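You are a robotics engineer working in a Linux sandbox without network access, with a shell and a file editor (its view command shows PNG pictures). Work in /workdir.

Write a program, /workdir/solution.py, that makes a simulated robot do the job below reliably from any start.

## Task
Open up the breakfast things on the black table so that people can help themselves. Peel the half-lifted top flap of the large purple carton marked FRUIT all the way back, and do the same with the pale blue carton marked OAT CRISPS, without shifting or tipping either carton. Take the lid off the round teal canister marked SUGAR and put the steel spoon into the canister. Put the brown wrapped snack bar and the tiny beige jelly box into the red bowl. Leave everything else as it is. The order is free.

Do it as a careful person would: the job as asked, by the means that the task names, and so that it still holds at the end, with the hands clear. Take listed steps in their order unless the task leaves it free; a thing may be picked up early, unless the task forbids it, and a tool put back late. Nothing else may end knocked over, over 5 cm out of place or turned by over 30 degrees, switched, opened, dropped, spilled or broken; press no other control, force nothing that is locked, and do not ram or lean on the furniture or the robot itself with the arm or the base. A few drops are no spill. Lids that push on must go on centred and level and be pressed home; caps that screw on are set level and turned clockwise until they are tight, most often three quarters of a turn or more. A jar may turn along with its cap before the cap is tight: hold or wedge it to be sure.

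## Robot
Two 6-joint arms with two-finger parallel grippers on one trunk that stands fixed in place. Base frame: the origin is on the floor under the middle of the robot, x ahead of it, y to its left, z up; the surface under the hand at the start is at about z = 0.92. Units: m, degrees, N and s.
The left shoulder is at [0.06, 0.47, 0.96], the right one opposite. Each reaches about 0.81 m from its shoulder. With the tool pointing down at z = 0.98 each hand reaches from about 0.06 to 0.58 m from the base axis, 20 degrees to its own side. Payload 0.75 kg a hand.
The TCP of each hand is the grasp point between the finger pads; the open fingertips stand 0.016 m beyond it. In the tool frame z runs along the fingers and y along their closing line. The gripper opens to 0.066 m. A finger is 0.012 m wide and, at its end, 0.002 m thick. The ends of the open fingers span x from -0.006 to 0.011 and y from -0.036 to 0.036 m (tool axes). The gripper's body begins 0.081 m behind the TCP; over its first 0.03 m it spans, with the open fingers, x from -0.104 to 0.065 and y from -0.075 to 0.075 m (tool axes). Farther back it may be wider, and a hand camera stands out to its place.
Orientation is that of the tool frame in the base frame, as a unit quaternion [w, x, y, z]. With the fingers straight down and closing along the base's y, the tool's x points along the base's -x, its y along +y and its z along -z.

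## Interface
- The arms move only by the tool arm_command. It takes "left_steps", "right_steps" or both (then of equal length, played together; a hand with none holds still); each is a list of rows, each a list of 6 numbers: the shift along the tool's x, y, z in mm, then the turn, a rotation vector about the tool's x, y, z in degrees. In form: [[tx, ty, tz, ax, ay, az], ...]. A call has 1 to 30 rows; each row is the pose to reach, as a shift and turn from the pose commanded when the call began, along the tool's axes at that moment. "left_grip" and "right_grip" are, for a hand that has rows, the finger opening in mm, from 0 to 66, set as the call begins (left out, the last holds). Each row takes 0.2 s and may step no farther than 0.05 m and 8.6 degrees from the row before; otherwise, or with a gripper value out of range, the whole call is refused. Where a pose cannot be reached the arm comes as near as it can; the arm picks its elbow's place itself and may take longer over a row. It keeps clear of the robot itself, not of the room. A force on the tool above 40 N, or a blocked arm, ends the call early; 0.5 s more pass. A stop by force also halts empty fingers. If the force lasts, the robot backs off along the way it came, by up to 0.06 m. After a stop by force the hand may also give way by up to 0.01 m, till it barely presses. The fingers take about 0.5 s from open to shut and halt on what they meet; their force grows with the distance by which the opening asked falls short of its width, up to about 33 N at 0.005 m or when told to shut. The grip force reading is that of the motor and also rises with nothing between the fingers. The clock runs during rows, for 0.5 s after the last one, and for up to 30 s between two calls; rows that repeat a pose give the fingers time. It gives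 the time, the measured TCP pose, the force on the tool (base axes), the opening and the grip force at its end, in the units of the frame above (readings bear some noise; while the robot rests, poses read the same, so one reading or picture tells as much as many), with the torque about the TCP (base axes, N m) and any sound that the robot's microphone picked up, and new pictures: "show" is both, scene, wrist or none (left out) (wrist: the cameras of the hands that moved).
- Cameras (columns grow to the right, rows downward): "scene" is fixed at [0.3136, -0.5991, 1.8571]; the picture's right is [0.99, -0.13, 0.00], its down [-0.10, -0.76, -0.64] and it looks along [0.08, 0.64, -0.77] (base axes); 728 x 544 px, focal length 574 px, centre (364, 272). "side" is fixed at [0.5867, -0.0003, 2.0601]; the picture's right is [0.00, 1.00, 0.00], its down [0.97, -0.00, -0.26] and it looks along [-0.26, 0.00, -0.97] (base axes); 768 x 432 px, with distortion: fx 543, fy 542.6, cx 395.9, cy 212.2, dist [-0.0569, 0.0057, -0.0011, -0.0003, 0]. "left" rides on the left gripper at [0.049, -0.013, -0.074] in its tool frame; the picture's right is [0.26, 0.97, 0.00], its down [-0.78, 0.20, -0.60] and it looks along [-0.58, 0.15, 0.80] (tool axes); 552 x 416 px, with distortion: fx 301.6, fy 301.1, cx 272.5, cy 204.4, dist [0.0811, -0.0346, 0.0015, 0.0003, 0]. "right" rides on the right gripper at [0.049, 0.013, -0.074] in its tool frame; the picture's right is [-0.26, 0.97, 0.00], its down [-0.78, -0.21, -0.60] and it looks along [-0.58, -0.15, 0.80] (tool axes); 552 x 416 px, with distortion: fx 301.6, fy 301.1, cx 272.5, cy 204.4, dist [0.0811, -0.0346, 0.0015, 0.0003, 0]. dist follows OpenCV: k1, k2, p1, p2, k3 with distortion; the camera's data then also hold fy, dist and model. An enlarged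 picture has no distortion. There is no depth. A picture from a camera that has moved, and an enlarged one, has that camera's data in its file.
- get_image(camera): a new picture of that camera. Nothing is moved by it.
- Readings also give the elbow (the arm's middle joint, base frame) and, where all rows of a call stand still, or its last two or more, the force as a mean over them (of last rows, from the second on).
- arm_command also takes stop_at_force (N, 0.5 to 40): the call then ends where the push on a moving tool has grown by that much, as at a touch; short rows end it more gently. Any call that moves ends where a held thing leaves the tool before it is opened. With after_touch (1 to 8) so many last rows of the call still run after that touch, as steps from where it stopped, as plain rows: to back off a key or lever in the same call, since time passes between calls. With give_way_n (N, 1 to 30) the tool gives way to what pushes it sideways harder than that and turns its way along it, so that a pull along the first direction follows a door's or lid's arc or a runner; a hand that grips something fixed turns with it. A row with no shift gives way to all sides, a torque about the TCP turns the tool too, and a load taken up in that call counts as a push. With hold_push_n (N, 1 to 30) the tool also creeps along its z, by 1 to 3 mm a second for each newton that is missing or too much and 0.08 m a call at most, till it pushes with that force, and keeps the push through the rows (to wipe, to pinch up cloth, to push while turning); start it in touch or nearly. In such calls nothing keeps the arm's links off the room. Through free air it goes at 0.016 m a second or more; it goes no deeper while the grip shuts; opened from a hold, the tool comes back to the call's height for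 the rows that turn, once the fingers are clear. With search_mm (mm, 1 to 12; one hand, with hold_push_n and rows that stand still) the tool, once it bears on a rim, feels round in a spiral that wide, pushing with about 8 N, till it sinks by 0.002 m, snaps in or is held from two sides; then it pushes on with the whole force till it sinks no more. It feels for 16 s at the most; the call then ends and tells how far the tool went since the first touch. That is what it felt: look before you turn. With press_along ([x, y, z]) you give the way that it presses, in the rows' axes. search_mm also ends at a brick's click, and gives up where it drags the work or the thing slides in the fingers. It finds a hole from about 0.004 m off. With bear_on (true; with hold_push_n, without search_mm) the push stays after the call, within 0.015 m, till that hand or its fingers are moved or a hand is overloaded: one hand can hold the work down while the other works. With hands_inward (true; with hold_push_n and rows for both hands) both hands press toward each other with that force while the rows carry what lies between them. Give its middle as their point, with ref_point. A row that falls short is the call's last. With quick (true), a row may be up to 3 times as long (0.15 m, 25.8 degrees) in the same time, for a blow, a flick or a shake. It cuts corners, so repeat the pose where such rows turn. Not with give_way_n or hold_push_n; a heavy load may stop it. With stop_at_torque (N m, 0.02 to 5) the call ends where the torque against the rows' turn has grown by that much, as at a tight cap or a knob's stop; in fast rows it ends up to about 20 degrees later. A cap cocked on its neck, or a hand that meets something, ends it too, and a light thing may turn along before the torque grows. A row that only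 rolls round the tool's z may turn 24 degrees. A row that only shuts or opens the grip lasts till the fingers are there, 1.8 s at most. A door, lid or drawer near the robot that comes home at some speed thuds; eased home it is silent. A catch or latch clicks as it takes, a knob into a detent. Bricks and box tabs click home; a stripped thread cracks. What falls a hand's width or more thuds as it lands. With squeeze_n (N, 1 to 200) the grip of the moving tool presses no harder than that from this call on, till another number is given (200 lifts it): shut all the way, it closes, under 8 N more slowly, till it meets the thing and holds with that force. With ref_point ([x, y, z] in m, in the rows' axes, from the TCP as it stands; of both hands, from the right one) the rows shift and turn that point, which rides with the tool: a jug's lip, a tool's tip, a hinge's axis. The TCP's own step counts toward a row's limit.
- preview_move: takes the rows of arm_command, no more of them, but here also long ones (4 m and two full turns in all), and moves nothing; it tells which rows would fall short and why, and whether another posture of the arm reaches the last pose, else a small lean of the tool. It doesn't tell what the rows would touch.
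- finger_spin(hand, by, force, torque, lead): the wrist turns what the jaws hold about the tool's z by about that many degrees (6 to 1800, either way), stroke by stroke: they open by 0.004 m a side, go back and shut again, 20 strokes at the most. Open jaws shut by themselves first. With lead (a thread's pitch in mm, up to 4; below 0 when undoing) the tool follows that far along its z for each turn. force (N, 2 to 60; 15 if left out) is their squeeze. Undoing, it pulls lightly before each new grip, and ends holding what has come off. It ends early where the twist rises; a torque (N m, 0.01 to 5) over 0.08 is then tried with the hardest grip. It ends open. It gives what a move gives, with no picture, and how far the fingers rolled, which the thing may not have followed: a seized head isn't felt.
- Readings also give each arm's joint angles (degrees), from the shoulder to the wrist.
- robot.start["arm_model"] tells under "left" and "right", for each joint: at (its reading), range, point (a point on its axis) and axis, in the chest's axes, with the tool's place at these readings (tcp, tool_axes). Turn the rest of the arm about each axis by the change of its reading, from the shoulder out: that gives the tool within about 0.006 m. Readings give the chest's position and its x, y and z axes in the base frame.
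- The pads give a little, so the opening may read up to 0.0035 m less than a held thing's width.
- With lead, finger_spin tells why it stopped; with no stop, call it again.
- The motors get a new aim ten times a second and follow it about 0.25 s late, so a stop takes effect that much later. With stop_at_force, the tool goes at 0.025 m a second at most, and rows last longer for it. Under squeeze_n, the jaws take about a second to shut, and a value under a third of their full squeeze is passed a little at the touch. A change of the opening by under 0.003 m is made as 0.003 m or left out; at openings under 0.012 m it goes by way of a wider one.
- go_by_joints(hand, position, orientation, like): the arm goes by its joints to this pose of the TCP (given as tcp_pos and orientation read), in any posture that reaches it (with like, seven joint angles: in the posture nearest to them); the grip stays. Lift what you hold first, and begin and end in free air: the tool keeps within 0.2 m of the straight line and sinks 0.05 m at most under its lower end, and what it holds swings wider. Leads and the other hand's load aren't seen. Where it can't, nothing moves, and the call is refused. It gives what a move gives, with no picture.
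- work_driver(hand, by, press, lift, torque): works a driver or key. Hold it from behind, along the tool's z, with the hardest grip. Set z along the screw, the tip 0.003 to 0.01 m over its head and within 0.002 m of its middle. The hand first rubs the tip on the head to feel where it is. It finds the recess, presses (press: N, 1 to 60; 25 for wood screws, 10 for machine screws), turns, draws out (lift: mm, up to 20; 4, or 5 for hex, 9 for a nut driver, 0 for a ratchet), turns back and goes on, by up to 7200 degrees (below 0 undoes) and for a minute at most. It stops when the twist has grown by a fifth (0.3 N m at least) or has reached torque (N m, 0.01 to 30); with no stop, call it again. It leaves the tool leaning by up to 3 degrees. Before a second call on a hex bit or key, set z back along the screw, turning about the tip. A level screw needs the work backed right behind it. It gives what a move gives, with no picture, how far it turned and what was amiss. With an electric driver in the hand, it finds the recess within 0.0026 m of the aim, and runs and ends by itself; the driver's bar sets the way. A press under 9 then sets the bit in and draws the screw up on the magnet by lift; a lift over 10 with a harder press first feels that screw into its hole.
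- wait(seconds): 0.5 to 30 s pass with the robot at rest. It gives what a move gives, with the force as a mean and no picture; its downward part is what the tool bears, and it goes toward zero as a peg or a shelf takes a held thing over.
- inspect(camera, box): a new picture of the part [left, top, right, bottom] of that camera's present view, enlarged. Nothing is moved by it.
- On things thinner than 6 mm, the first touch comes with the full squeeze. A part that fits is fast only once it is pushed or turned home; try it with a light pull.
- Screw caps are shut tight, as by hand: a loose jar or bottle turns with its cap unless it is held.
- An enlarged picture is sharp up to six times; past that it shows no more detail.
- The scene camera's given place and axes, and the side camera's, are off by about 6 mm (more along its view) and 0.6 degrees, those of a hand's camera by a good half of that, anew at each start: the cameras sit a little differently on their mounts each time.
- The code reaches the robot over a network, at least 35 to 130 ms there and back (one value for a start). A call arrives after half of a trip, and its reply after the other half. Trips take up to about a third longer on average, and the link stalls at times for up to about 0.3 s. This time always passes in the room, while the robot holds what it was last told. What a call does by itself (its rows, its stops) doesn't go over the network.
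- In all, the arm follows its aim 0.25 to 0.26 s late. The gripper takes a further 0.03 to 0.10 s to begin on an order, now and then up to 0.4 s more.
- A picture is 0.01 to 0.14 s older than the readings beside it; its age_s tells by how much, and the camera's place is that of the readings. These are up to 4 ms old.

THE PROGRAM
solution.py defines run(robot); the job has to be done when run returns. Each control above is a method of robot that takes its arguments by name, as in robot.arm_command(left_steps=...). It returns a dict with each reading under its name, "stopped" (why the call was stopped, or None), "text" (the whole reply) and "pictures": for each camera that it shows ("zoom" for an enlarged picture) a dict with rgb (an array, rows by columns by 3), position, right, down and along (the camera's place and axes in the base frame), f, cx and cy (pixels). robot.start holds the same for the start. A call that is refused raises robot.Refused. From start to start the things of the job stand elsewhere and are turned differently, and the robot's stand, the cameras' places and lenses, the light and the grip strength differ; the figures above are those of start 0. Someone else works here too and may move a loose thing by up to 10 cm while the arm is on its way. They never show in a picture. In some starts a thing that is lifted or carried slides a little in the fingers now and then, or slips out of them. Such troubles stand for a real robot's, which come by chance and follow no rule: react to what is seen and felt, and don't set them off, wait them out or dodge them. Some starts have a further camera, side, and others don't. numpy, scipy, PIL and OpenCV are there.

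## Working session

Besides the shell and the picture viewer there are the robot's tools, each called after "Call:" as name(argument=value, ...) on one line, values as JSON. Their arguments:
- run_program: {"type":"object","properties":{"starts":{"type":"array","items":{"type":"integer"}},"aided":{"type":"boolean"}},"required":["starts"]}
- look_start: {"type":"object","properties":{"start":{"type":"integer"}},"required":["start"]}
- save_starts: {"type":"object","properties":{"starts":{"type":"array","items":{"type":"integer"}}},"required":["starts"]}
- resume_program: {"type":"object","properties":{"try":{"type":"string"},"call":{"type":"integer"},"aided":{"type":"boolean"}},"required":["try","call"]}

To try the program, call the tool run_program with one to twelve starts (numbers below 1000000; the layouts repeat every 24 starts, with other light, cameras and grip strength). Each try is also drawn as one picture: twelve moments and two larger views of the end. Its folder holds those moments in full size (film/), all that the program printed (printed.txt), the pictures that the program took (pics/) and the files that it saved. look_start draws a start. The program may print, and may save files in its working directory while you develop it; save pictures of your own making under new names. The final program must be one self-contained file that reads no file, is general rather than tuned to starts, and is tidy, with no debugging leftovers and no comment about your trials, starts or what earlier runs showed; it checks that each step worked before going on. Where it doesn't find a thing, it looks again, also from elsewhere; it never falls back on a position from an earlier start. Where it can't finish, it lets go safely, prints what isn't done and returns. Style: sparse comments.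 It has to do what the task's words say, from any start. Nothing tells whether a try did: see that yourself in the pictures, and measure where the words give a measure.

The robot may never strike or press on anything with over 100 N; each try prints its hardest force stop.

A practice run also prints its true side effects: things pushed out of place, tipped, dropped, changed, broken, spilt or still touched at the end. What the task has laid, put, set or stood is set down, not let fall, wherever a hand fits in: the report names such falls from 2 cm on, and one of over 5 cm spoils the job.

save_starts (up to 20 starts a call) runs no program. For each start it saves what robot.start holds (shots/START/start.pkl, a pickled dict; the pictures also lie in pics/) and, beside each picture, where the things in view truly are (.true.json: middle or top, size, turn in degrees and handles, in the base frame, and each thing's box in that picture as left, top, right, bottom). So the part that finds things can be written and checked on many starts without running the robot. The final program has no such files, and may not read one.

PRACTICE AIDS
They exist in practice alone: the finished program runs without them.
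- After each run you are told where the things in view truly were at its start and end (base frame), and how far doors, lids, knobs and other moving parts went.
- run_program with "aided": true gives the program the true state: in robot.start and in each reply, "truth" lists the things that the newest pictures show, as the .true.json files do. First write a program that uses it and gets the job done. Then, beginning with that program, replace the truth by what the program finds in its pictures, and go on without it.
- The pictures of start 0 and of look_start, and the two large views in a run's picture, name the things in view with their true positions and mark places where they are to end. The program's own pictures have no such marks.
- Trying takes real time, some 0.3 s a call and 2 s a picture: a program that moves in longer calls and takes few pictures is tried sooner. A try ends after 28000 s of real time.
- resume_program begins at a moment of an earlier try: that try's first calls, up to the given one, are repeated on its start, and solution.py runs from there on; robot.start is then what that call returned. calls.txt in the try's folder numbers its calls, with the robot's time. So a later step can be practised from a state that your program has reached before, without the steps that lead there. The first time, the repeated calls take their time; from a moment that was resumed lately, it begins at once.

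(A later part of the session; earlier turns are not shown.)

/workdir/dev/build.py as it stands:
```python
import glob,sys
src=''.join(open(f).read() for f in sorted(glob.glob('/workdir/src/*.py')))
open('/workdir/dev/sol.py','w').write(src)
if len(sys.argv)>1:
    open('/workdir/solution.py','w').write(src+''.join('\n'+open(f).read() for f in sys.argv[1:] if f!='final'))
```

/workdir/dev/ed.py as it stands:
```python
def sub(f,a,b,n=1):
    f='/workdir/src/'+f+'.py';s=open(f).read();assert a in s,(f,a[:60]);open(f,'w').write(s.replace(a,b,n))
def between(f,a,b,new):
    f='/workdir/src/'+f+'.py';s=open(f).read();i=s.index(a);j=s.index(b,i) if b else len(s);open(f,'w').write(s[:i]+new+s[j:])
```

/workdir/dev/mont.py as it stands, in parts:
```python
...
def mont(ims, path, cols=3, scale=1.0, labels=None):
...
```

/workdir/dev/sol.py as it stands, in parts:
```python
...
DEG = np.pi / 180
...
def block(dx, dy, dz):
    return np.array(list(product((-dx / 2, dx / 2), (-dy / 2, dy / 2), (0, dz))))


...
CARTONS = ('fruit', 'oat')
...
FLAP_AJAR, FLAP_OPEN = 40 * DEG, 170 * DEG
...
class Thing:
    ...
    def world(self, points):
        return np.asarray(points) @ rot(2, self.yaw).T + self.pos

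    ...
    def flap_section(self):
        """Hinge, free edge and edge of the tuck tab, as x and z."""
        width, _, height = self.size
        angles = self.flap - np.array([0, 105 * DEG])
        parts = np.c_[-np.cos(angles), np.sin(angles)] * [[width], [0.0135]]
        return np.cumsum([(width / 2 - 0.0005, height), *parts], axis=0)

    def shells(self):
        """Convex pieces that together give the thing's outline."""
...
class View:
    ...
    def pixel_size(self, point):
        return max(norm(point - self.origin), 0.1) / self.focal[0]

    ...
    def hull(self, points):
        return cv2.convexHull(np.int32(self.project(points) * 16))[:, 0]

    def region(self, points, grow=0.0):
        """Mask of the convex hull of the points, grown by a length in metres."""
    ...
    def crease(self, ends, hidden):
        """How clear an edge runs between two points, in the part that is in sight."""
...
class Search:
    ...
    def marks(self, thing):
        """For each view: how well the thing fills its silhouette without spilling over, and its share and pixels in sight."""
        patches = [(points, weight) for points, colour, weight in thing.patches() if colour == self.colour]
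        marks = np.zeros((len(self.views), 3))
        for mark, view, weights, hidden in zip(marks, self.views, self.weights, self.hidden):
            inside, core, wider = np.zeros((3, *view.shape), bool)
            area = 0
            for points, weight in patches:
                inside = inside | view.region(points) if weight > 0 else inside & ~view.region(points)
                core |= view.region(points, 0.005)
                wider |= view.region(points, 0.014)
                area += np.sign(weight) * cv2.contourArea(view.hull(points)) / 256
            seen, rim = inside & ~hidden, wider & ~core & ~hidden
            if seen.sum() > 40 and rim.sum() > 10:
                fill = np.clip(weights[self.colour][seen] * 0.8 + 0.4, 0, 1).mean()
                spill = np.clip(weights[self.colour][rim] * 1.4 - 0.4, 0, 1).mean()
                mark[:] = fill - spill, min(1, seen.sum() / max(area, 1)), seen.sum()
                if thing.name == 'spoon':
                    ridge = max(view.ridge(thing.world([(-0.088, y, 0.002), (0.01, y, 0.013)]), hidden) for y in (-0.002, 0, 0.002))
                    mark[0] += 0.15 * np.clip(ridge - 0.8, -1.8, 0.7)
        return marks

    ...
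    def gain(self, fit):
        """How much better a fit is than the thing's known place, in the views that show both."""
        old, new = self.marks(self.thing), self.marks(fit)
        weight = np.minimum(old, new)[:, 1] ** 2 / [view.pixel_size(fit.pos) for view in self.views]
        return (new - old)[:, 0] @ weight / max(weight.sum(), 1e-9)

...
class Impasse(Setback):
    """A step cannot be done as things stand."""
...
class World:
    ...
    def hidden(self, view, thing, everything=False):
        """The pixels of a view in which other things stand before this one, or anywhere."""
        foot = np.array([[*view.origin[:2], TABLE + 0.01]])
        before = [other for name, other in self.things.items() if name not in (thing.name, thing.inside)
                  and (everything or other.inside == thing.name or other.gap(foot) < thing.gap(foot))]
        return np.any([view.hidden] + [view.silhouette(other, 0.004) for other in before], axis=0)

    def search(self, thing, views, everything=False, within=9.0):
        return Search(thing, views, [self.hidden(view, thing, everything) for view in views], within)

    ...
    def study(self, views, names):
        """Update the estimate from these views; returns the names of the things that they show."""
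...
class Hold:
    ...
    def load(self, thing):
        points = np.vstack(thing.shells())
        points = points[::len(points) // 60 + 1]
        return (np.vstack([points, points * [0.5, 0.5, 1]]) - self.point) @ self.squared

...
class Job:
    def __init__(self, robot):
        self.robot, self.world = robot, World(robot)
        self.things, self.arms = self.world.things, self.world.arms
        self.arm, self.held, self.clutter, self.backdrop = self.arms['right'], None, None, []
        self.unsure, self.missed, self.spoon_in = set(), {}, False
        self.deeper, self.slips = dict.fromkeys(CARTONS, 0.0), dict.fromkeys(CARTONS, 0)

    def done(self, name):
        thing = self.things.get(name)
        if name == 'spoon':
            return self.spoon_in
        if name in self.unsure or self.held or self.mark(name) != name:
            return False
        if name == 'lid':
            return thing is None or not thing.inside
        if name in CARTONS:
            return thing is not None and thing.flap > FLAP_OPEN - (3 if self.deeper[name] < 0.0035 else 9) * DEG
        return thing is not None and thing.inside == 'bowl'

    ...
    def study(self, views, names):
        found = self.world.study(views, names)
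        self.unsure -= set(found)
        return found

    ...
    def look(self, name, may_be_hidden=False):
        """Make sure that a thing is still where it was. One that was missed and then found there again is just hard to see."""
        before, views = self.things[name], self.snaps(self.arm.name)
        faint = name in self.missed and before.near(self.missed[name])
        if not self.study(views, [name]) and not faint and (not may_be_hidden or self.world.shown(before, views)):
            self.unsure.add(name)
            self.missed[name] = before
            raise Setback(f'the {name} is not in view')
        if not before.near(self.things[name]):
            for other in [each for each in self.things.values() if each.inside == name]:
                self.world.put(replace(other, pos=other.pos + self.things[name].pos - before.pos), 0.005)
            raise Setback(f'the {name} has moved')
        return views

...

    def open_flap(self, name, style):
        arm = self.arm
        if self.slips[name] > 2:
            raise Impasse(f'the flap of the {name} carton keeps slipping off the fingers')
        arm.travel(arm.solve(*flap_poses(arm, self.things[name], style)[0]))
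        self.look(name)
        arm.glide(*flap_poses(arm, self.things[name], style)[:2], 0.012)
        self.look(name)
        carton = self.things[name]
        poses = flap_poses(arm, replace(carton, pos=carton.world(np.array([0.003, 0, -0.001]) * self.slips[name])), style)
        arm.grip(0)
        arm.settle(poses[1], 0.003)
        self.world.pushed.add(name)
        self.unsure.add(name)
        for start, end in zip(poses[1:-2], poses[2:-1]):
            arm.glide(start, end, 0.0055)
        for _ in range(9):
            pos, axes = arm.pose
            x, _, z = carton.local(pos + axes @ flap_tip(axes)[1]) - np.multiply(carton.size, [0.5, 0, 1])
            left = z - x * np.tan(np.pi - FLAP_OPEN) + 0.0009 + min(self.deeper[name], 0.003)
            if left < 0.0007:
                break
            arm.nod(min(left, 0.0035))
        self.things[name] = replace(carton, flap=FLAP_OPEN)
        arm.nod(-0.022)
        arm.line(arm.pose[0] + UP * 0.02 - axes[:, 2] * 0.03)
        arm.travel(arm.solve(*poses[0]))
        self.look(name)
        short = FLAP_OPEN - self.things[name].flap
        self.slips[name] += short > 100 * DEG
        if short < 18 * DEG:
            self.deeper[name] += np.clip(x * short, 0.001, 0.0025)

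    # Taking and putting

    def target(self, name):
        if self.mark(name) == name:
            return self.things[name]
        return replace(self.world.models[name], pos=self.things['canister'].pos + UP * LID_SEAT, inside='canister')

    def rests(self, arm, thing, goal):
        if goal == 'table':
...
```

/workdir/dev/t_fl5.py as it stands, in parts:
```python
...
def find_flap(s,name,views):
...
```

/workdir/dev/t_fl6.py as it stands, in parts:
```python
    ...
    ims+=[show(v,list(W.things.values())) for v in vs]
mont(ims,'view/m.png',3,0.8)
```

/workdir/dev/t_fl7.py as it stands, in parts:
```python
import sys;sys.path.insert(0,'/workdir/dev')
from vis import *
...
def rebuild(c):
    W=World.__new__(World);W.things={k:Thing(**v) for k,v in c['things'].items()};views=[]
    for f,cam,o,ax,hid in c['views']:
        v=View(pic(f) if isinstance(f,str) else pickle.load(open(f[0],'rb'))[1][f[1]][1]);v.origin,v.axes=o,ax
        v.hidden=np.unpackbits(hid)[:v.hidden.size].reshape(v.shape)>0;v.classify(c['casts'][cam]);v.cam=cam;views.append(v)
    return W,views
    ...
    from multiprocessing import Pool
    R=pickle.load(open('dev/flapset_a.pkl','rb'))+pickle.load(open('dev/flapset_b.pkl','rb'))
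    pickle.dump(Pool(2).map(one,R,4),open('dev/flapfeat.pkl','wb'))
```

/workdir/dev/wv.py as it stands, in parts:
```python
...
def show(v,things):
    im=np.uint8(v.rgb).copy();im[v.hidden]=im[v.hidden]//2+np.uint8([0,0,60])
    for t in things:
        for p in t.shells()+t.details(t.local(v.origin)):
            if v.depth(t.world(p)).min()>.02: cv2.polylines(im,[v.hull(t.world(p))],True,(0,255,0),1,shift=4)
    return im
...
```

```bash
cd /workdir && cat > dev/t_gain2.py <<'E'
import pickle,numpy as np
GOOD={'bowl': 0.55, 'canister': 0.5, 'fruit': 0.35, 'oat': 0.4, 'lid': 0.35, 'bar': 0.35, 'jelly': 0.55, 'spoon': 0.55}
def gain(r,loss,mode):
    m=np.minimum(r['old'],r['new']);d=(r['new']-r['old'])[:,0];d=np.minimum(d,loss*d)
    w=[m[:,1]**2/r['px'],m[:,1]*np.sqrt(m[:,2]),m[:,1]**1.5*np.sqrt(m[:,2])][mode]
    return d@w/max(w.sum(),1e-9)
for f in 'ab':
    R=[r for r in pickle.load(open(f'dev/gain_{f}.pkl','rb')) if not r['id'].startswith(('035/121','036/121'))]
    for loss,mode in((1,0),(2,0),(3,0),(1,1),(2,1),(1,2),(2,2)):
        acc=np.array([r['q']>GOOD[r['name']] and r['seen']>.45 and gain(r,loss,mode)>.13 for r in R]);e0,e1=np.array([(r['e0'],r['e1']) for r in R]).T
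        bad=acc&(e1>e0+.005)&(e1>.012);real=(e0>.015)&(e1<.01)
        print(f,loss,mode,'false',bad.sum(),'real found',(acc&real).sum(),'of',real.sum(),[(r['id'],r['name'],round(r['e1'],3)) for r,b in zip(R,bad) if b][:6])
E
python3 dev/t_gain2.py
```

```text
a 1 0 false 34 real found 506 of 580 [('028/105:257m', 'fruit', np.float64(0.068)), ('028/105:257m', 'fruit', np.float64(0.064)), ('028/108:326m', 'fruit', np.float64(0.08)), ('035/117:305m', 'fruit', np.float64(0.072)), ('038/127:265m', 'fruit', np.float64(0.078)), ('039/133:262m', 'fruit', np.float64(0.047))]
a 2 0 false 34 real found 506 of 580 [('028/105:257m', 'fruit', np.float64(0.068)), ('028/105:257m', 'fruit', np.float64(0.064)), ('028/108:326m', 'fruit', np.float64(0.08)), ('035/117:305m', 'fruit', np.float64(0.072)), ('038/127:265m', 'fruit', np.float64(0.078)), ('039/133:262m', 'fruit', np.float64(0.047))]
a 3 0 false 34 real found 505 of 580 [('028/105:257m', 'fruit', np.float64(0.068)), ('028/105:257m', 'fruit', np.float64(0.064)), ('028/108:326m', 'fruit', np.float64(0.08)), ('035/117:305m', 'fruit', np.float64(0.072)), ('038/127:265m', 'fruit', np.float64(0.078)), ('039/133:262m', 'fruit', np.float64(0.047))]
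a 1 1 false 30 real found 491 of 580 [('028/105:257m', 'fruit', np.float64(0.068)), ('028/105:257m', 'fruit', np.float64(0.064)), ('028/108:326m', 'fruit', np.float64(0.08)), ('038/127:265m', 'fruit', np.float64(0.078)), ('039/133:262m', 'fruit', np.float64(0.047)), ('039/137:275m', 'fruit', np.float64(0.123))]
a 2 1 false 30 real found 489 of 580 [('028/105:257m', 'fruit', np.float64(0.068)), ('028/105:257m', 'fruit', np.float64(0.064)), ('028/108:326m', 'fruit', np.float64(0.08)), ('038/127:265m', 'fruit', np.float64(0.078)), ('039/133:262m', 'fruit', np.float64(0.047)), ('039/137:275m', 'fruit', np.float64(0.123))]
a 1 2 false 31 real found 497 of 580 [('028/105:257m', 'fruit', np.float64(0.068)), ('028/105:257m', 'fruit', np.float64(0.064)), ('028/108:326m', 'fruit', np.float64(0.08)), ('038/127:265m', 'fruit', np.float64(0.078)), ('039/133:262m', 'fruit', np.float64(0.047)), ('039/137:275m', 'fruit', np.float64(0.123))]
a 2 2 false 31 real found 497 of 580 [('028/105:257m', 'fruit', np.float64(0.068)), ('028/105:257m', 'fruit', np.float64(0.064)), ('028/108:326m', 'fruit', np.float64(0.08)), ('038/127:265m', 'fruit', np.float64(0.078)), ('039/133:262m', 'fruit', np.float64(0.047)), ('039/137:275m', 'fruit', np.float64(0.123))]
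b 1 0 false 3 real found 8 of 11 [('020/20:338', 'spoon', np.float64(0.017)), ('021/15:119', 'jelly', np.float64(0.019)), ('023/54:119', 'jelly', np.float64(0.016))]
b 2 0 false 3 real found 8 of 11 [('020/20:338', 'spoon', np.float64(0.017)), ('021/15:119', 'jelly', np.float64(0.019)), ('023/54:119', 'jelly', np.float64(0.016))]
b 3 0 false 2 real found 7 of 11 [('020/20:338', 'spoon', np.float64(0.017)), ('021/15:119', 'jelly', np.float64(0.019))]
b 1 1 false 3 real found 8 of 11 [('020/20:338', 'spoon', np.float64(0.017)), ('021/15:119', 'jelly', np.float64(0.019)), ('023/54:119', 'jelly', np.float64(0.016))]
b 2 1 false 3 real found 8 of 11 [('020/20:338', 'spoon', np.float64(0.017)), ('021/15:119', 'jelly', np.float64(0.019)), ('023/54:119', 'jelly', np.float64(0.016))]
b 1 2 false 3 real found 8 of 11 [('020/20:338', 'spoon', np.float64(0.017)), ('021/15:119', 'jelly', np.float64(0.019)), ('023/54:119', 'jelly', np.float64(0.016))]
b 2 2 false 3 real found 8 of 11 [('020/20:338', 'spoon', np.float64(0.017)), ('021/15:119', 'jelly', np.float64(0.019)), ('023/54:119', 'jelly', np.float64(0.016))]
```

```bash
cd /workdir && cat > dev/t_gain3.py <<'E'
import sys;sys.argv=sys.argv[:1]
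exec(open('dev/t_gain2.py').read().split("for f in 'ab'")[0])
R=[r for f in 'ab' for r in pickle.load(open(f'dev/gain_{f}.pkl','rb')) if not r['id'].startswith(('035/121','036/121'))]
S=[r for r in R if not r['id'].endswith('m') and r['name'] in('fruit','oat') and r['e0']<.008]
print(len(S),'jump>12mm',sum(r['jump']>.012 for r in S),'open',sum(r['flap']>1.5 for r in S),'open & jump',sum(r['flap']>1.5 and r['jump']>.012 for r in S))
for loss,mode in((1,0),(2,0),(3,0),(1,1),(2,1)):
    g=sorted(((round(gain(r,loss,mode),3),r['id'],r['name'],len(r['px']),round(r['jump']*1000),round(r['still'],2)) for r in S if r['jump']>.008),reverse=True)
    print(loss,mode,[tuple(float(x) if isinstance(x,np.floating) else x for x in y) for y in g[:6]])
print('lowest still',[(r['id'],r['name'],round(float(r['still']),2),r['old'][:,0].round(2).tolist()) for r in sorted(S,key=lambda r:r['still'])[:12]])
E
python3 dev/t_gain3.py
```

```text
1470 jump>12mm 96 open 1066 open & jump 91
1 0 [(0.381, '020/7:242', 'oat', 2, 75, 0.22), (0.36, '020/7:190', 'oat', 2, 62, 0.26), (0.297, '023/54:176', 'oat', 2, 35, 0.27), (0.268, '020/7:302', 'oat', 2, 94, 0.33), (0.264, '020/7:419', 'oat', 2, 86, 0.33), (0.242, '020/7:348', 'oat', 2, 117, 0.36)]
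2 0 [(0.381, '020/7:242', 'oat', 2, 75, 0.22), (0.36, '020/7:190', 'oat', 2, 62, 0.26), (0.297, '023/54:176', 'oat', 2, 35, 0.27), (0.268, '020/7:302', 'oat', 2, 94, 0.33), (0.264, '020/7:419', 'oat', 2, 86, 0.33), (0.242, '020/7:348', 'oat', 2, 117, 0.36)]
3 0 [(0.381, '020/7:242', 'oat', 2, 75, 0.22), (0.36, '020/7:190', 'oat', 2, 62, 0.26), (0.297, '023/54:176', 'oat', 2, 35, 0.27), (0.268, '020/7:302', 'oat', 2, 94, 0.33), (0.264, '020/7:419', 'oat', 2, 86, 0.33), (0.242, '020/7:348', 'oat', 2, 117, 0.36)]
1 1 [(0.381, '020/7:242', 'oat', 2, 75, 0.22), (0.36, '020/7:190', 'oat', 2, 62, 0.26), (0.268, '020/7:302', 'oat', 2, 94, 0.33), (0.264, '020/7:419', 'oat', 2, 86, 0.33), (0.258, '023/54:176', 'oat', 2, 35, 0.27), (0.242, '020/7:348', 'oat', 2, 117, 0.36)]
2 1 [(0.381, '020/7:242', 'oat', 2, 75, 0.22), (0.36, '020/7:190', 'oat', 2, 62, 0.26), (0.268, '020/7:302', 'oat', 2, 94, 0.33), (0.264, '020/7:419', 'oat', 2, 86, 0.33), (0.258, '023/54:176', 'oat', 2, 35, 0.27), (0.242, '020/7:348', 'oat', 2, 117, 0.36)]
lowest still [('020/22:174', 'oat', 0.16, [0.16, 0.0]), ('028/110:262', 'fruit', 0.16, [0.81, -0.01]), ('029/110:237', 'fruit', 0.16, [0.81, -0.01]), ('029/110:239', 'fruit', 0.16, [0.81, -0.01]), ('022/24:316', 'oat', 0.22, [0.74, 0.2]), ('020/7:242', 'oat', 0.22, [0.22, 0.0]), ('029/110:237', 'fruit', 0.24, [0.79, 0.81, -0.01]), ('029/110:237', 'fruit', 0.24, [0.79, 0.81, -0.01]), ('029/110:406', 'fruit', 0.25, [0.8, -0.01]), ('028/110:262', 'fruit', 0.25, [0.79, 0.81, -0.01]), ('020/7:190', 'oat', 0.26, [0.26, 0.0]), ('023/54:176', 'oat', 0.27, [0.48, 0.25])]
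```

```bash
cd /workdir && for d in runs/0{28,35,38,39,40}*; do [ -f $d/pics/000_side.png ] || echo -n "$(basename $d) "; done; echo; ls shots | head -50 | tr '\n' ' '; for d in shots/*; do ls $d/pics 2>/dev/null | grep -q side || echo -n "noside:$d "; done; cat > dev/t_fl10.py <<'E'
import sys;sys.path.insert(0,'/workdir/dev')
from t_fl7 import *
R=pickle.load(open('dev/flapset_a.pkl','rb'))+pickle.load(open('dev/flapset_b.pkl','rb'));ims=[];lab=[]
for c in R:
    tag='%s:%d'%(c['run'].replace('_start','/'),c['n'])
    if tag in sys.argv[1:]:
        W,views=rebuild(c);k=W.things[c['name']];M=W.search(k,views).marks(k)
        for v,m in zip(views,M): ims.append(show(v,[k]));lab.append(tag+' %.2f %.2f %d'%tuple(m))
mont(ims,'view/m.png',3,0.75,lab)
E
OMP_NUM_THREADS=1 python3 dev/t_fl10.py 020/7:242 020/22:174 023/54:176 028/110:262
```

```text
0 1 10 11 12 13 14 15 16 17 18 19 2 20 21 22 23 3 4 5 6 7 8 9 
```

View /workdir/view/m.png

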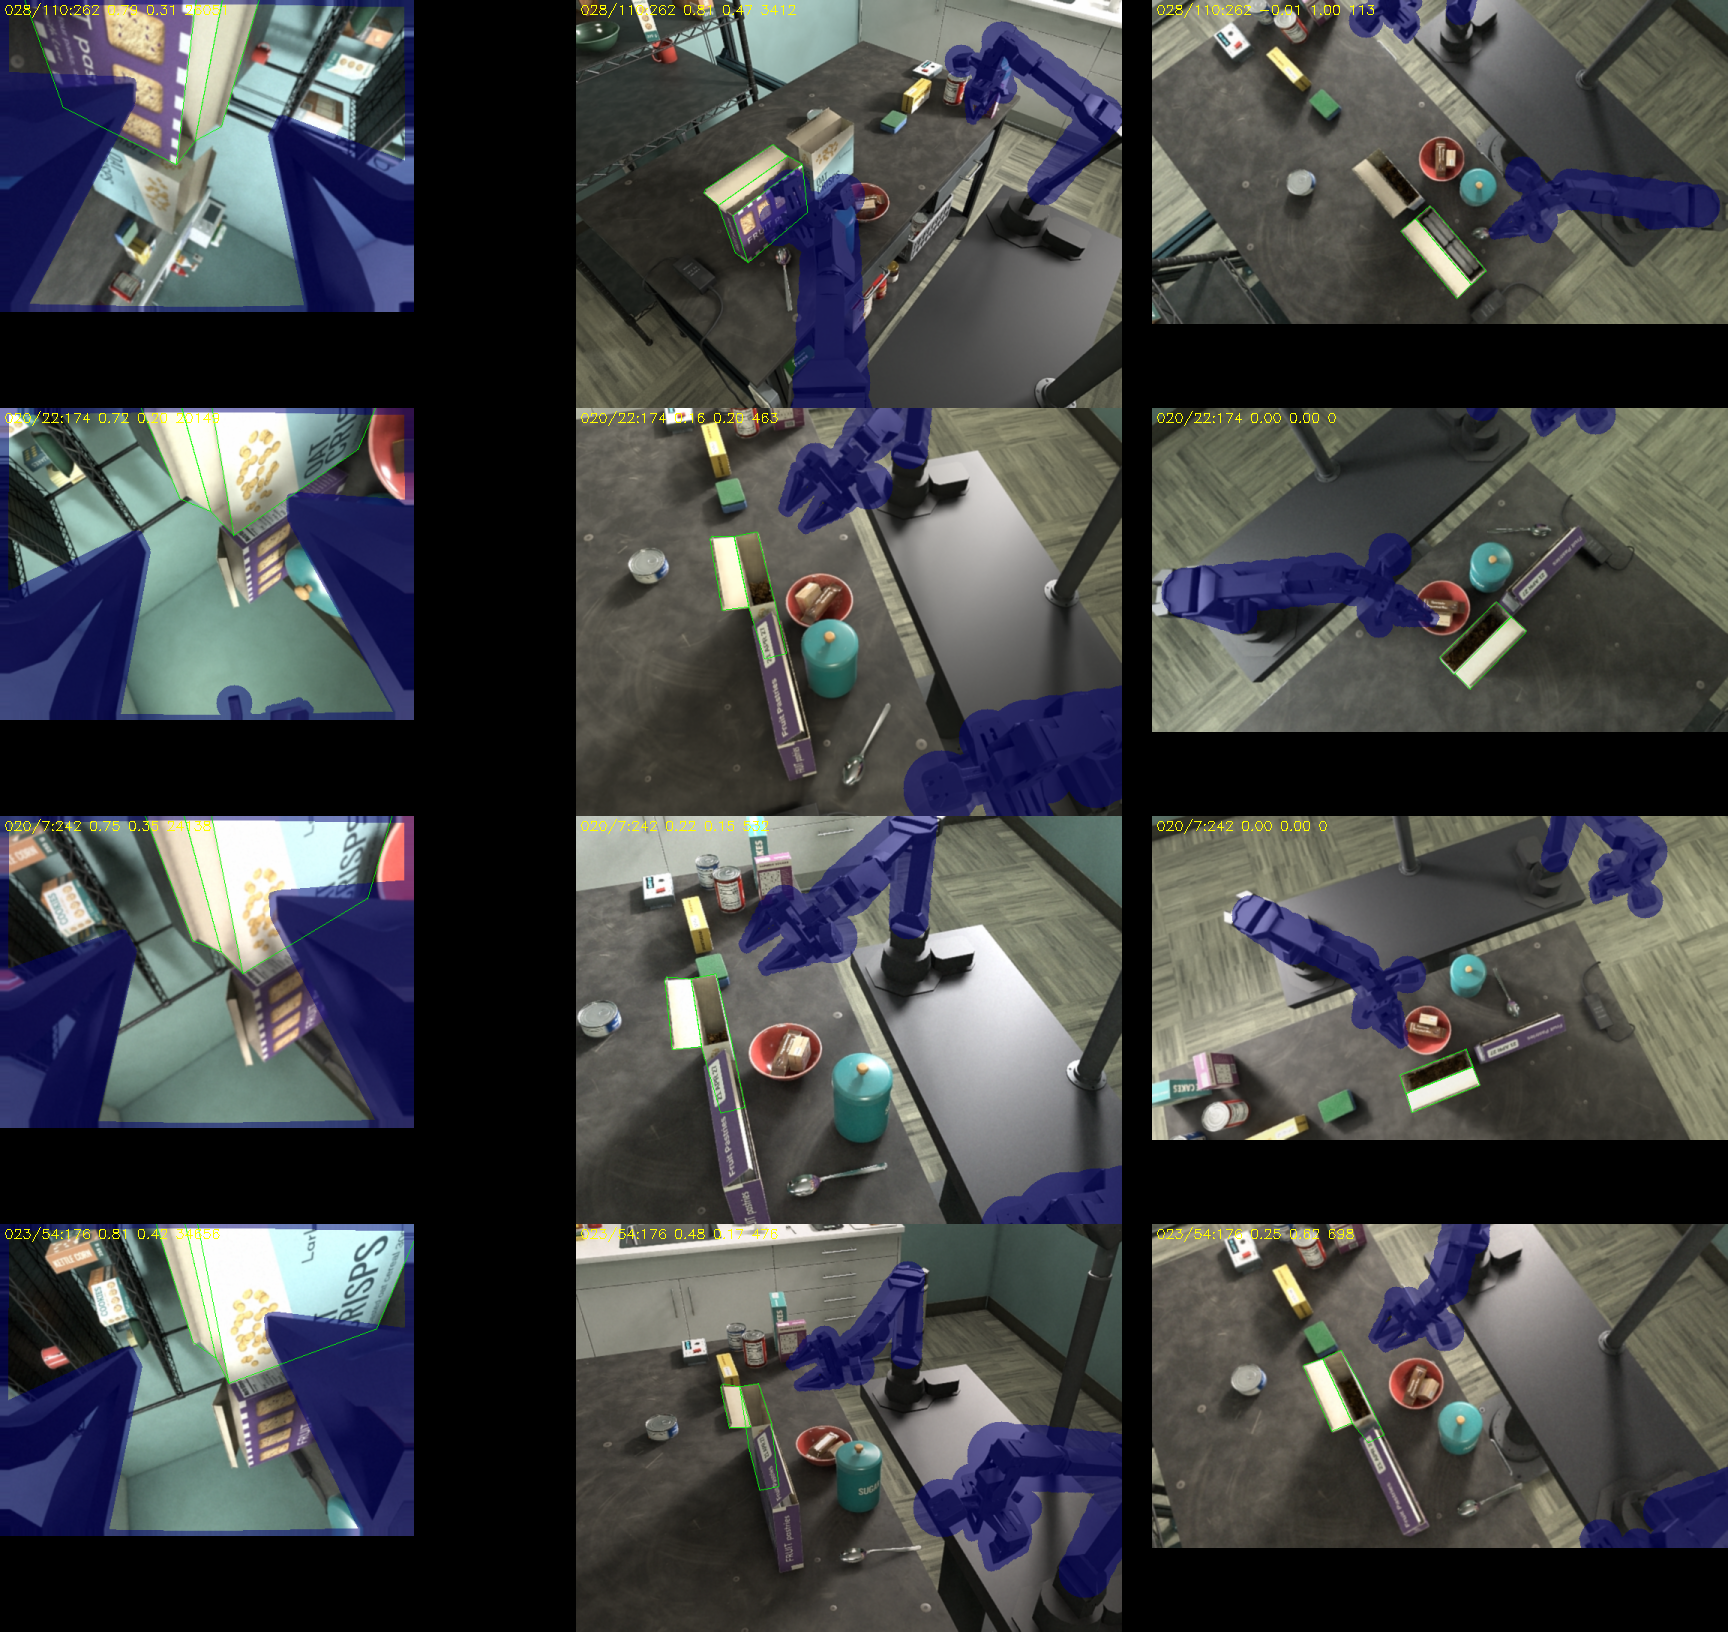

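```bash
cd /workdir && cat dev/ed.py && python3 - <<'E'
import sys;sys.path.insert(0,'dev')
from ed import *
sub('d_find',"area += np.sign(weight) * cv2.contourArea(view.hull(points)) / 256","area += np.clip(weight, -0.5, 1) * cv2.contourArea(view.hull(points)) / 256")
sub('d_find','''        """How much better a fit is than the thing's known place, in the views that show both."""''','''        """How much better a fit is than the thing's known place, in the views that show both. Losses count double."""''')
sub('d_find','''        return (new - old)[:, 0] @ weight / max(weight.sum(), 1e-9)''','''        change = (new - old)[:, 0]
        return np.minimum(change, 2 * change) @ weight / max(weight.sum(), 1e-9)''')
E
grep -n "def find_flap" -A16 src/g_world.py | head -30
```

```text
def sub(f,a,b,n=1):
    f='/workdir/src/'+f+'.py';s=open(f).read();assert a in s,(f,a[:60]);open(f,'w').write(s.replace(a,b,n))
def between(f,a,b,new):
    f='/workdir/src/'+f+'.py';s=open(f).read();i=s.index(a);j=s.index(b,i) if b else len(s);open(f,'w').write(s[:i]+new+s[j:])
125:    def find_flap(self, name, views):
126-        """Set a flap to the angle at which it covers bare card, and its own edge and that of its tab show."""
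127-        carton, k = self.things[name], self.index[name][3]
128-        masks, half = [self.hidden(view, carton) for view in views], carton.size[1] / 2 - 0.01
129-        cards = [np.where(view.masks['beige'] | view.masks['brown'], 0.1 + 0.9 * view.table, -1) * 10 * view.pixel_size(carton.pos) ** 1.5
130-                 * ~(mask | view.region(carton.world(block(*carton.size)))) for view, mask in zip(views, masks)]
131-
132-        def score(each):
133-            edges = [each.world([(x, -half, z), (x, half, z)]) for x, z in each.flap_section()[1:]]
134-            return sum(view.total(card, each.world(each.shells()[1])) + sum(view.crease(edge, mask) for edge in edges)
135-                       for view, card, mask in zip(views, cards, masks))
136-        self.things[name] = max((replace(carton, flap=angle) for angle in np.arange(30, 173) * DEG), key=score)
137-        self.cov[k], self.cov[:, k], self.cov[k, k] = 0, 0, 0.02 ** 2
138-
139-    def study(self, views, names):
140-        """Update the estimate from these views; returns the names of the things that they show."""
141-        for view in views:
```

```bash
cd /workdir && python3 - <<'E'
import sys;sys.path.insert(0,'dev')
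from ed import *
between('g_world','    def find_flap(self','    def study(self','''    def find_flap(self, name, views):
        """Set a pushed flap to the angle at which it covers bare card, and its own edge and that of its tab show."""
        carton, k = self.things[name], self.index[name][3]
        masks, half = [self.hidden(view, carton) for view in views], carton.size[1] / 2 - 0.01
        cards = [np.where(view.masks['beige'] | view.masks['brown'], 0.3 + 0.7 * view.table, -1) * 10 * view.pixel_size(carton.pos) ** 1.5
                 * ~(mask | view.region(carton.world(block(*carton.size)))) for view, mask in zip(views, masks)]

        def score(each):
            hinge, *edges = [each.world([(x, -half, z), (x, half, z)]) for x, z in each.flap_section()]
            total = 0.5 * (each.flap > FLAP_OPEN - 4.5 * DEG)
            for view, card, mask in zip(views, cards, masks):
                inner, outer = sorted(edges, key=lambda edge: cv2.contourArea(view.hull(np.vstack([hinge, edge]))))
                total += view.total(card, each.world(each.shells()[1])) + view.crease(outer, mask) + 0.6 * view.crease(inner, mask)
            return total
        self.things[name] = max((replace(carton, flap=angle) for angle in np.arange(30, 173) * DEG), key=score)
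        self.cov[k], self.cov[:, k], self.cov[k, k] = 0, 0, 0.02 ** 2

''')
sub('i_job',"        self.deeper, self.slips = dict.fromkeys(CARTONS, 0.0), dict.fromkeys(CARTONS, 0)\n","        self.shortfalls = {name: [] for name in CARTONS}  # of the flap's angle, after each push\n")
sub('i_job',"thing.flap > FLAP_OPEN - (3 if self.deeper[name] < 0.0035 else 9) * DEG","FLAP_OPEN - thing.flap < (3, 3, 9, 18)[min(self.full_pushes(name), 3)] * DEG")
sub('i_job','''    def open_flap(self, name, style):
        arm = self.arm
        if self.slips[name] > 2:
            raise Impasse(f'the flap of the {name} carton keeps slipping off the fingers')
''','''    def full_pushes(self, name):
        """How often a flap was pushed nearly all the way. One that deeper pushes take no farther is at its stop."""
        return sum(short < 18 * DEG for short in self.shortfalls[name])

    def open_flap(self, name, style):
        arm, shortfalls = self.arm, self.shortfalls[name]
        if len(shortfalls) > 3:
            raise Impasse(f'the flap of the {name} carton does not stay open')
        slips, deeper = min(sum(short > 100 * DEG for short in shortfalls), 2), min(0.0022 * self.full_pushes(name), 0.003)
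''')
sub('i_job',"* self.slips[name])), style)","* slips)), style)")
sub('i_job',"        self.unsure.add(name)\n        for start, end in zip(poses","        self.unsure.add(name)\n        shortfalls.append(np.pi / 2)\n        for start, end in zip(poses")
sub('i_job',"0.0009 + min(self.deeper[name], 0.003)","0.0009 + deeper")
between('i_job',"        short = FLAP_OPEN - self.things[name].flap\n","    # Taking and putting","        shortfalls[-1] = FLAP_OPEN - self.things[name].flap\n\n")
E
python3 dev/build.py; OMP_NUM_THREADS=1 python3 dev/t_fl6.py | grep -v marks; cat runs/040_start154/printed.txt; ls runs/040_start154/pics | grep png | grep left | tail -22 | tr '\n' ' '; ls runs/040_start154/film
```

```text
['fruit']
272 [0.55 0.06 0.92] 0.29143116185663986 169.99686012959629
['fruit']
276 [0.55 0.06 0.92] 0.26927840587929175 170.57753640668253
['fruit']
286 [0.55 0.06 0.92] 0.20876981083845722 170.97869061265416
Setback: the spoon has turned in the fingers
Setback: there is no way to put the spoon down
Setback: the spoon has turned in the fingers
Setback: there is no way to put the spoon down
All done.
276_left.png 282_left.png 289_left.png 324_left.png 331_left.png 335_left.png 342_left.png 361_left.png 390_left.png 394_left.png 398_left.png 405_left.png 424_left.png 453_left.png 457_left.png 461_left.png 468_left.png 486_left.png 502_left.png 517_left.png 521_left.png 526_left.png 00_0s.png
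01_67s.png
02_140s.png
03_217s.png
04_310s.png
05_366s.png
06_451s.png
07_508s.png
08_545s.png
09_571s.png
10_630s.png
11_648s.png
```

View /workdir/runs/040_start154/film.png

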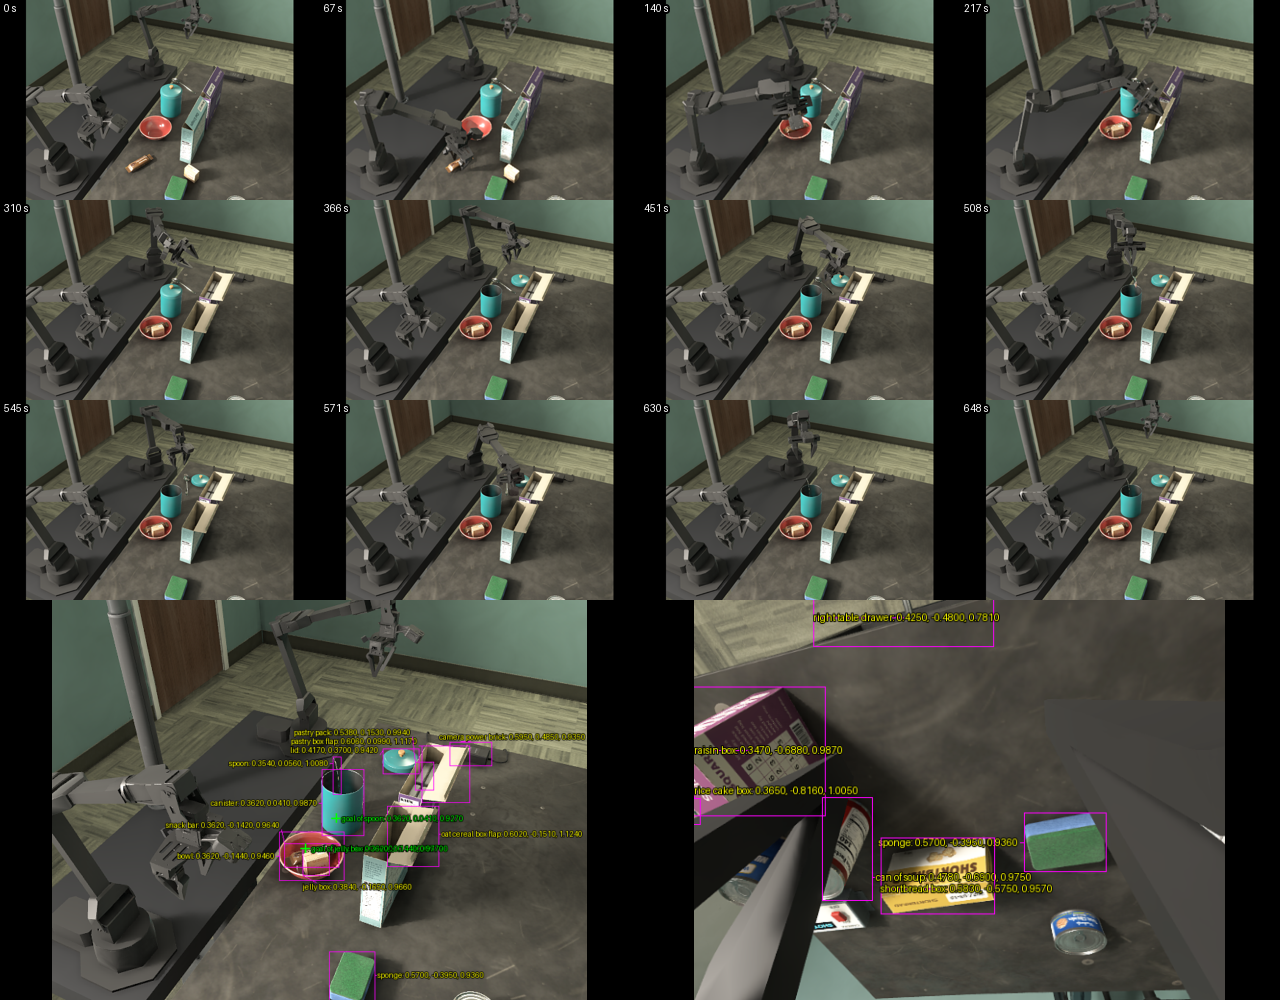

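```bash
cd /workdir && ls runs/040_start154/pics | grep png | awk -F_ '$1>=340 && $1<=505' | tr '\n' ' '; python3 - <<'E'
import cv2,numpy as np,glob,json
d='/workdir/runs/040_start154/pics/';rows=[]
for n in(361,424,486):
    r=[]
    for k in range(3):
        f=glob.glob(d+'%03d_*.png'%(n+k))[0];im=cv2.imread(f);j=json.load(open(f[:-4]+'.json'))
        if k:
            q=np.array([j['right'],j['down'],j['along']])@(np.array([.362,.041,1.16])-j['position']);u,v=(q[:2]/q[2]*j['f']+[j['cx'],j['cy']]).astype(int)
            im=cv2.copyMakeBorder(im,100,100,100,100,0)[v+100-70:v+100+70,u+100-70:u+100+70]
        r.append(cv2.resize(im,(400,400),interpolation=cv2.INTER_CUBIC))
    rows.append(np.hstack(r))
cv2.imwrite('/workdir/view/m.png',np.vstack(rows))
E
```

```text
342_left.png 343_scene.png 344_side.png 357_scene.png 358_side.png 361_left.png 362_scene.png 363_side.png 365_scene.png 366_side.png 386_scene.png 387_side.png 390_left.png 391_scene.png 392_side.png 394_left.png 395_scene.png 396_side.png 398_left.png 399_scene.png 400_side.png 405_left.png 406_scene.png 407_side.png 419_scene.png 420_side.png 424_left.png 425_scene.png 426_side.png 428_scene.png 429_side.png 449_scene.png 450_side.png 453_left.png 454_scene.png 455_side.png 457_left.png 458_scene.png 459_side.png 461_left.png 462_scene.png 463_side.png 468_left.png 469_scene.png 470_side.png 482_scene.png 483_side.png 486_left.png 487_scene.png 488_side.png 502_left.png 503_scene.png 504_side.png 
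```

View /workdir/view/m.png

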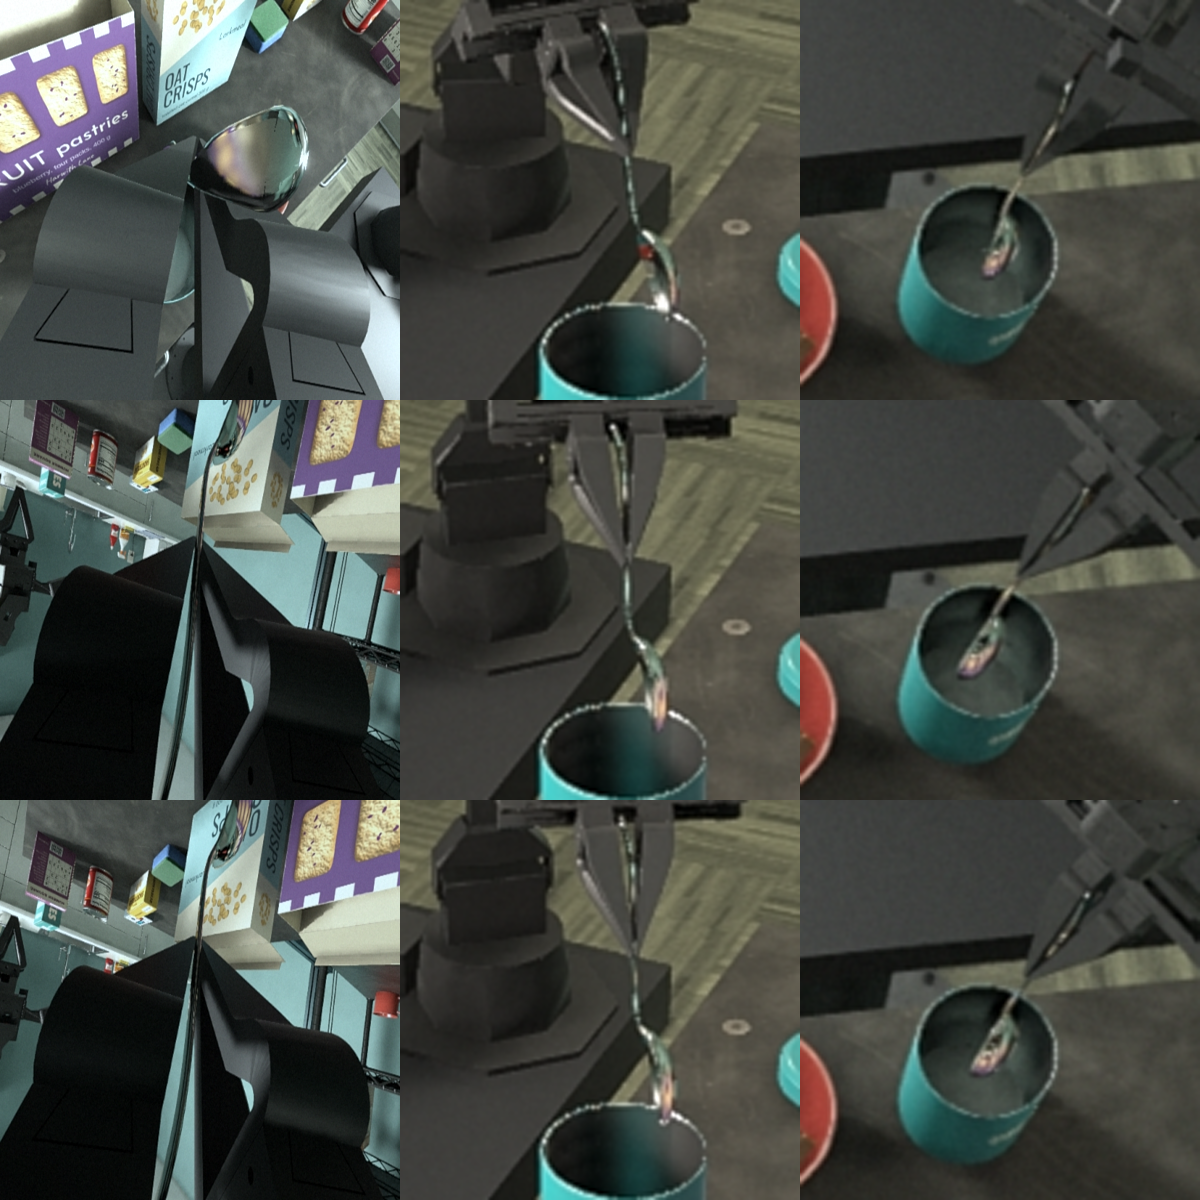

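```bash
cd /workdir && cat dev/t_hang3.py
```

```text
import sys;sys.path.insert(0,'/workdir/dev')
from wv import *
C=pickle.load(open('dev/hang.pkl','rb'))
def mk(p):
    v=View.__new__(View);v.origin,v.axes,v.focal,v.centre=p['origin'],p['axes'],p['focal'],p['centre'];v.shape=p['rgb'].shape[:2]
    v.hidden=np.unpackbits(p['hidden'])[:v.shape[0]*v.shape[1]].reshape(v.shape)>0;v.rgb=np.float32(p['rgb']);v.tone=np.sqrt(v.rgb);v.name=p['name'];return v
full=np.vstack(Thing('spoon',np.zeros(3),size=SIZES['spoon']).shells())
ims=[];lab=[]
A=np.arange(-60,61,4)
for c in C:
    P=full[::len(full)//40+1];L=c['load']
    R_=Rotation.align_vectors(L-L.mean(0),P-P.mean(0))[0].as_matrix();t=L.mean(0)-R_@P.mean(0)
    tool=lambda pts:pts@R_.T+t
    grasp=tool(np.array([-.05,0,.0055]))
    def pts(shape,a): return ((tool(shape)-grasp)@rot(1,a*DEG).T+grasp)@c['axes'].T+c['pos']
    tc=np.array(c['T']['centre']);ta=A[np.argmin([norm(pts(np.array([[0,0,.009]]),a)[0]-tc) for a in A])]
    line='%-14s o%4.1f t%3d true%4d |'%(c['d'],c['opening']*1e3,c['T'].get('tilt',0),ta);tot=0
    for p,b in zip(c['now'],c['B'][int(sys.argv[1])]):
        v,w=mk(p),mk(b)
        hand=hand_balls(c['opening']);v2=copy(v)
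        d=v.tone-w.tone
        ch=norm(d-cv2.blur(d,(21,21))*0)
        fine=np.abs(cv2.GaussianBlur(v.tone,(0,0),.8)-cv2.GaussianBlur(v.tone,(0,0),2.5)-cv2.GaussianBlur(w.tone,(0,0),.8)+cv2.GaussianBlur(w.tone,(0,0),2.5))
        ev=np.clip(norm(fine)/0.5,0,1) if sys.argv[2]=='f' else np.clip(ch/2.0,0,1)
        ok=~(v.hidden|w.hidden);S=[]
        for a in A:
            inside=v.region(pts(SHAPES['scoop'],a),.002);ring=v.region(pts(SHAPES['scoop'],a),.02)&~v.region(pts(SHAPES['scoop'],a),.008)
            S.append((ev[inside&ok].sum()/max(inside.sum(),1)-ev[ring&ok].mean()*(inside&ok).sum()/max(inside.sum(),1)) if (ring&ok).any() else 0)
        S=np.array(S);tot=tot+S;line+=' %s %4d %.2f (%.2f)'%(v.name[:2],A[S.argmax()],S.max(),S[abs(A)<=8].max())
        if len(sys.argv)>3 and c['d'] in sys.argv[3:]:
            cc=v.project(pts(SHAPES['scoop'],0)).mean(0);im=np.uint8(np.dstack([ev*255,ev*255*ok,ev*255*ok+60*~ok]).clip(0,255))
            for I in (im,p['rgb']): ims.append(cv2.resize(cv2.getRectSubPix(I,(160,160),tuple(map(float,cc))),(300,300)));lab.append(c['d'])
    print(line,'|| %4d %.2f (%.2f)'%(A[tot.argmax()],tot.max(),tot[abs(A)<=8].max()))
if ims: mont(ims,'view/m.png',4,1,lab)
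```

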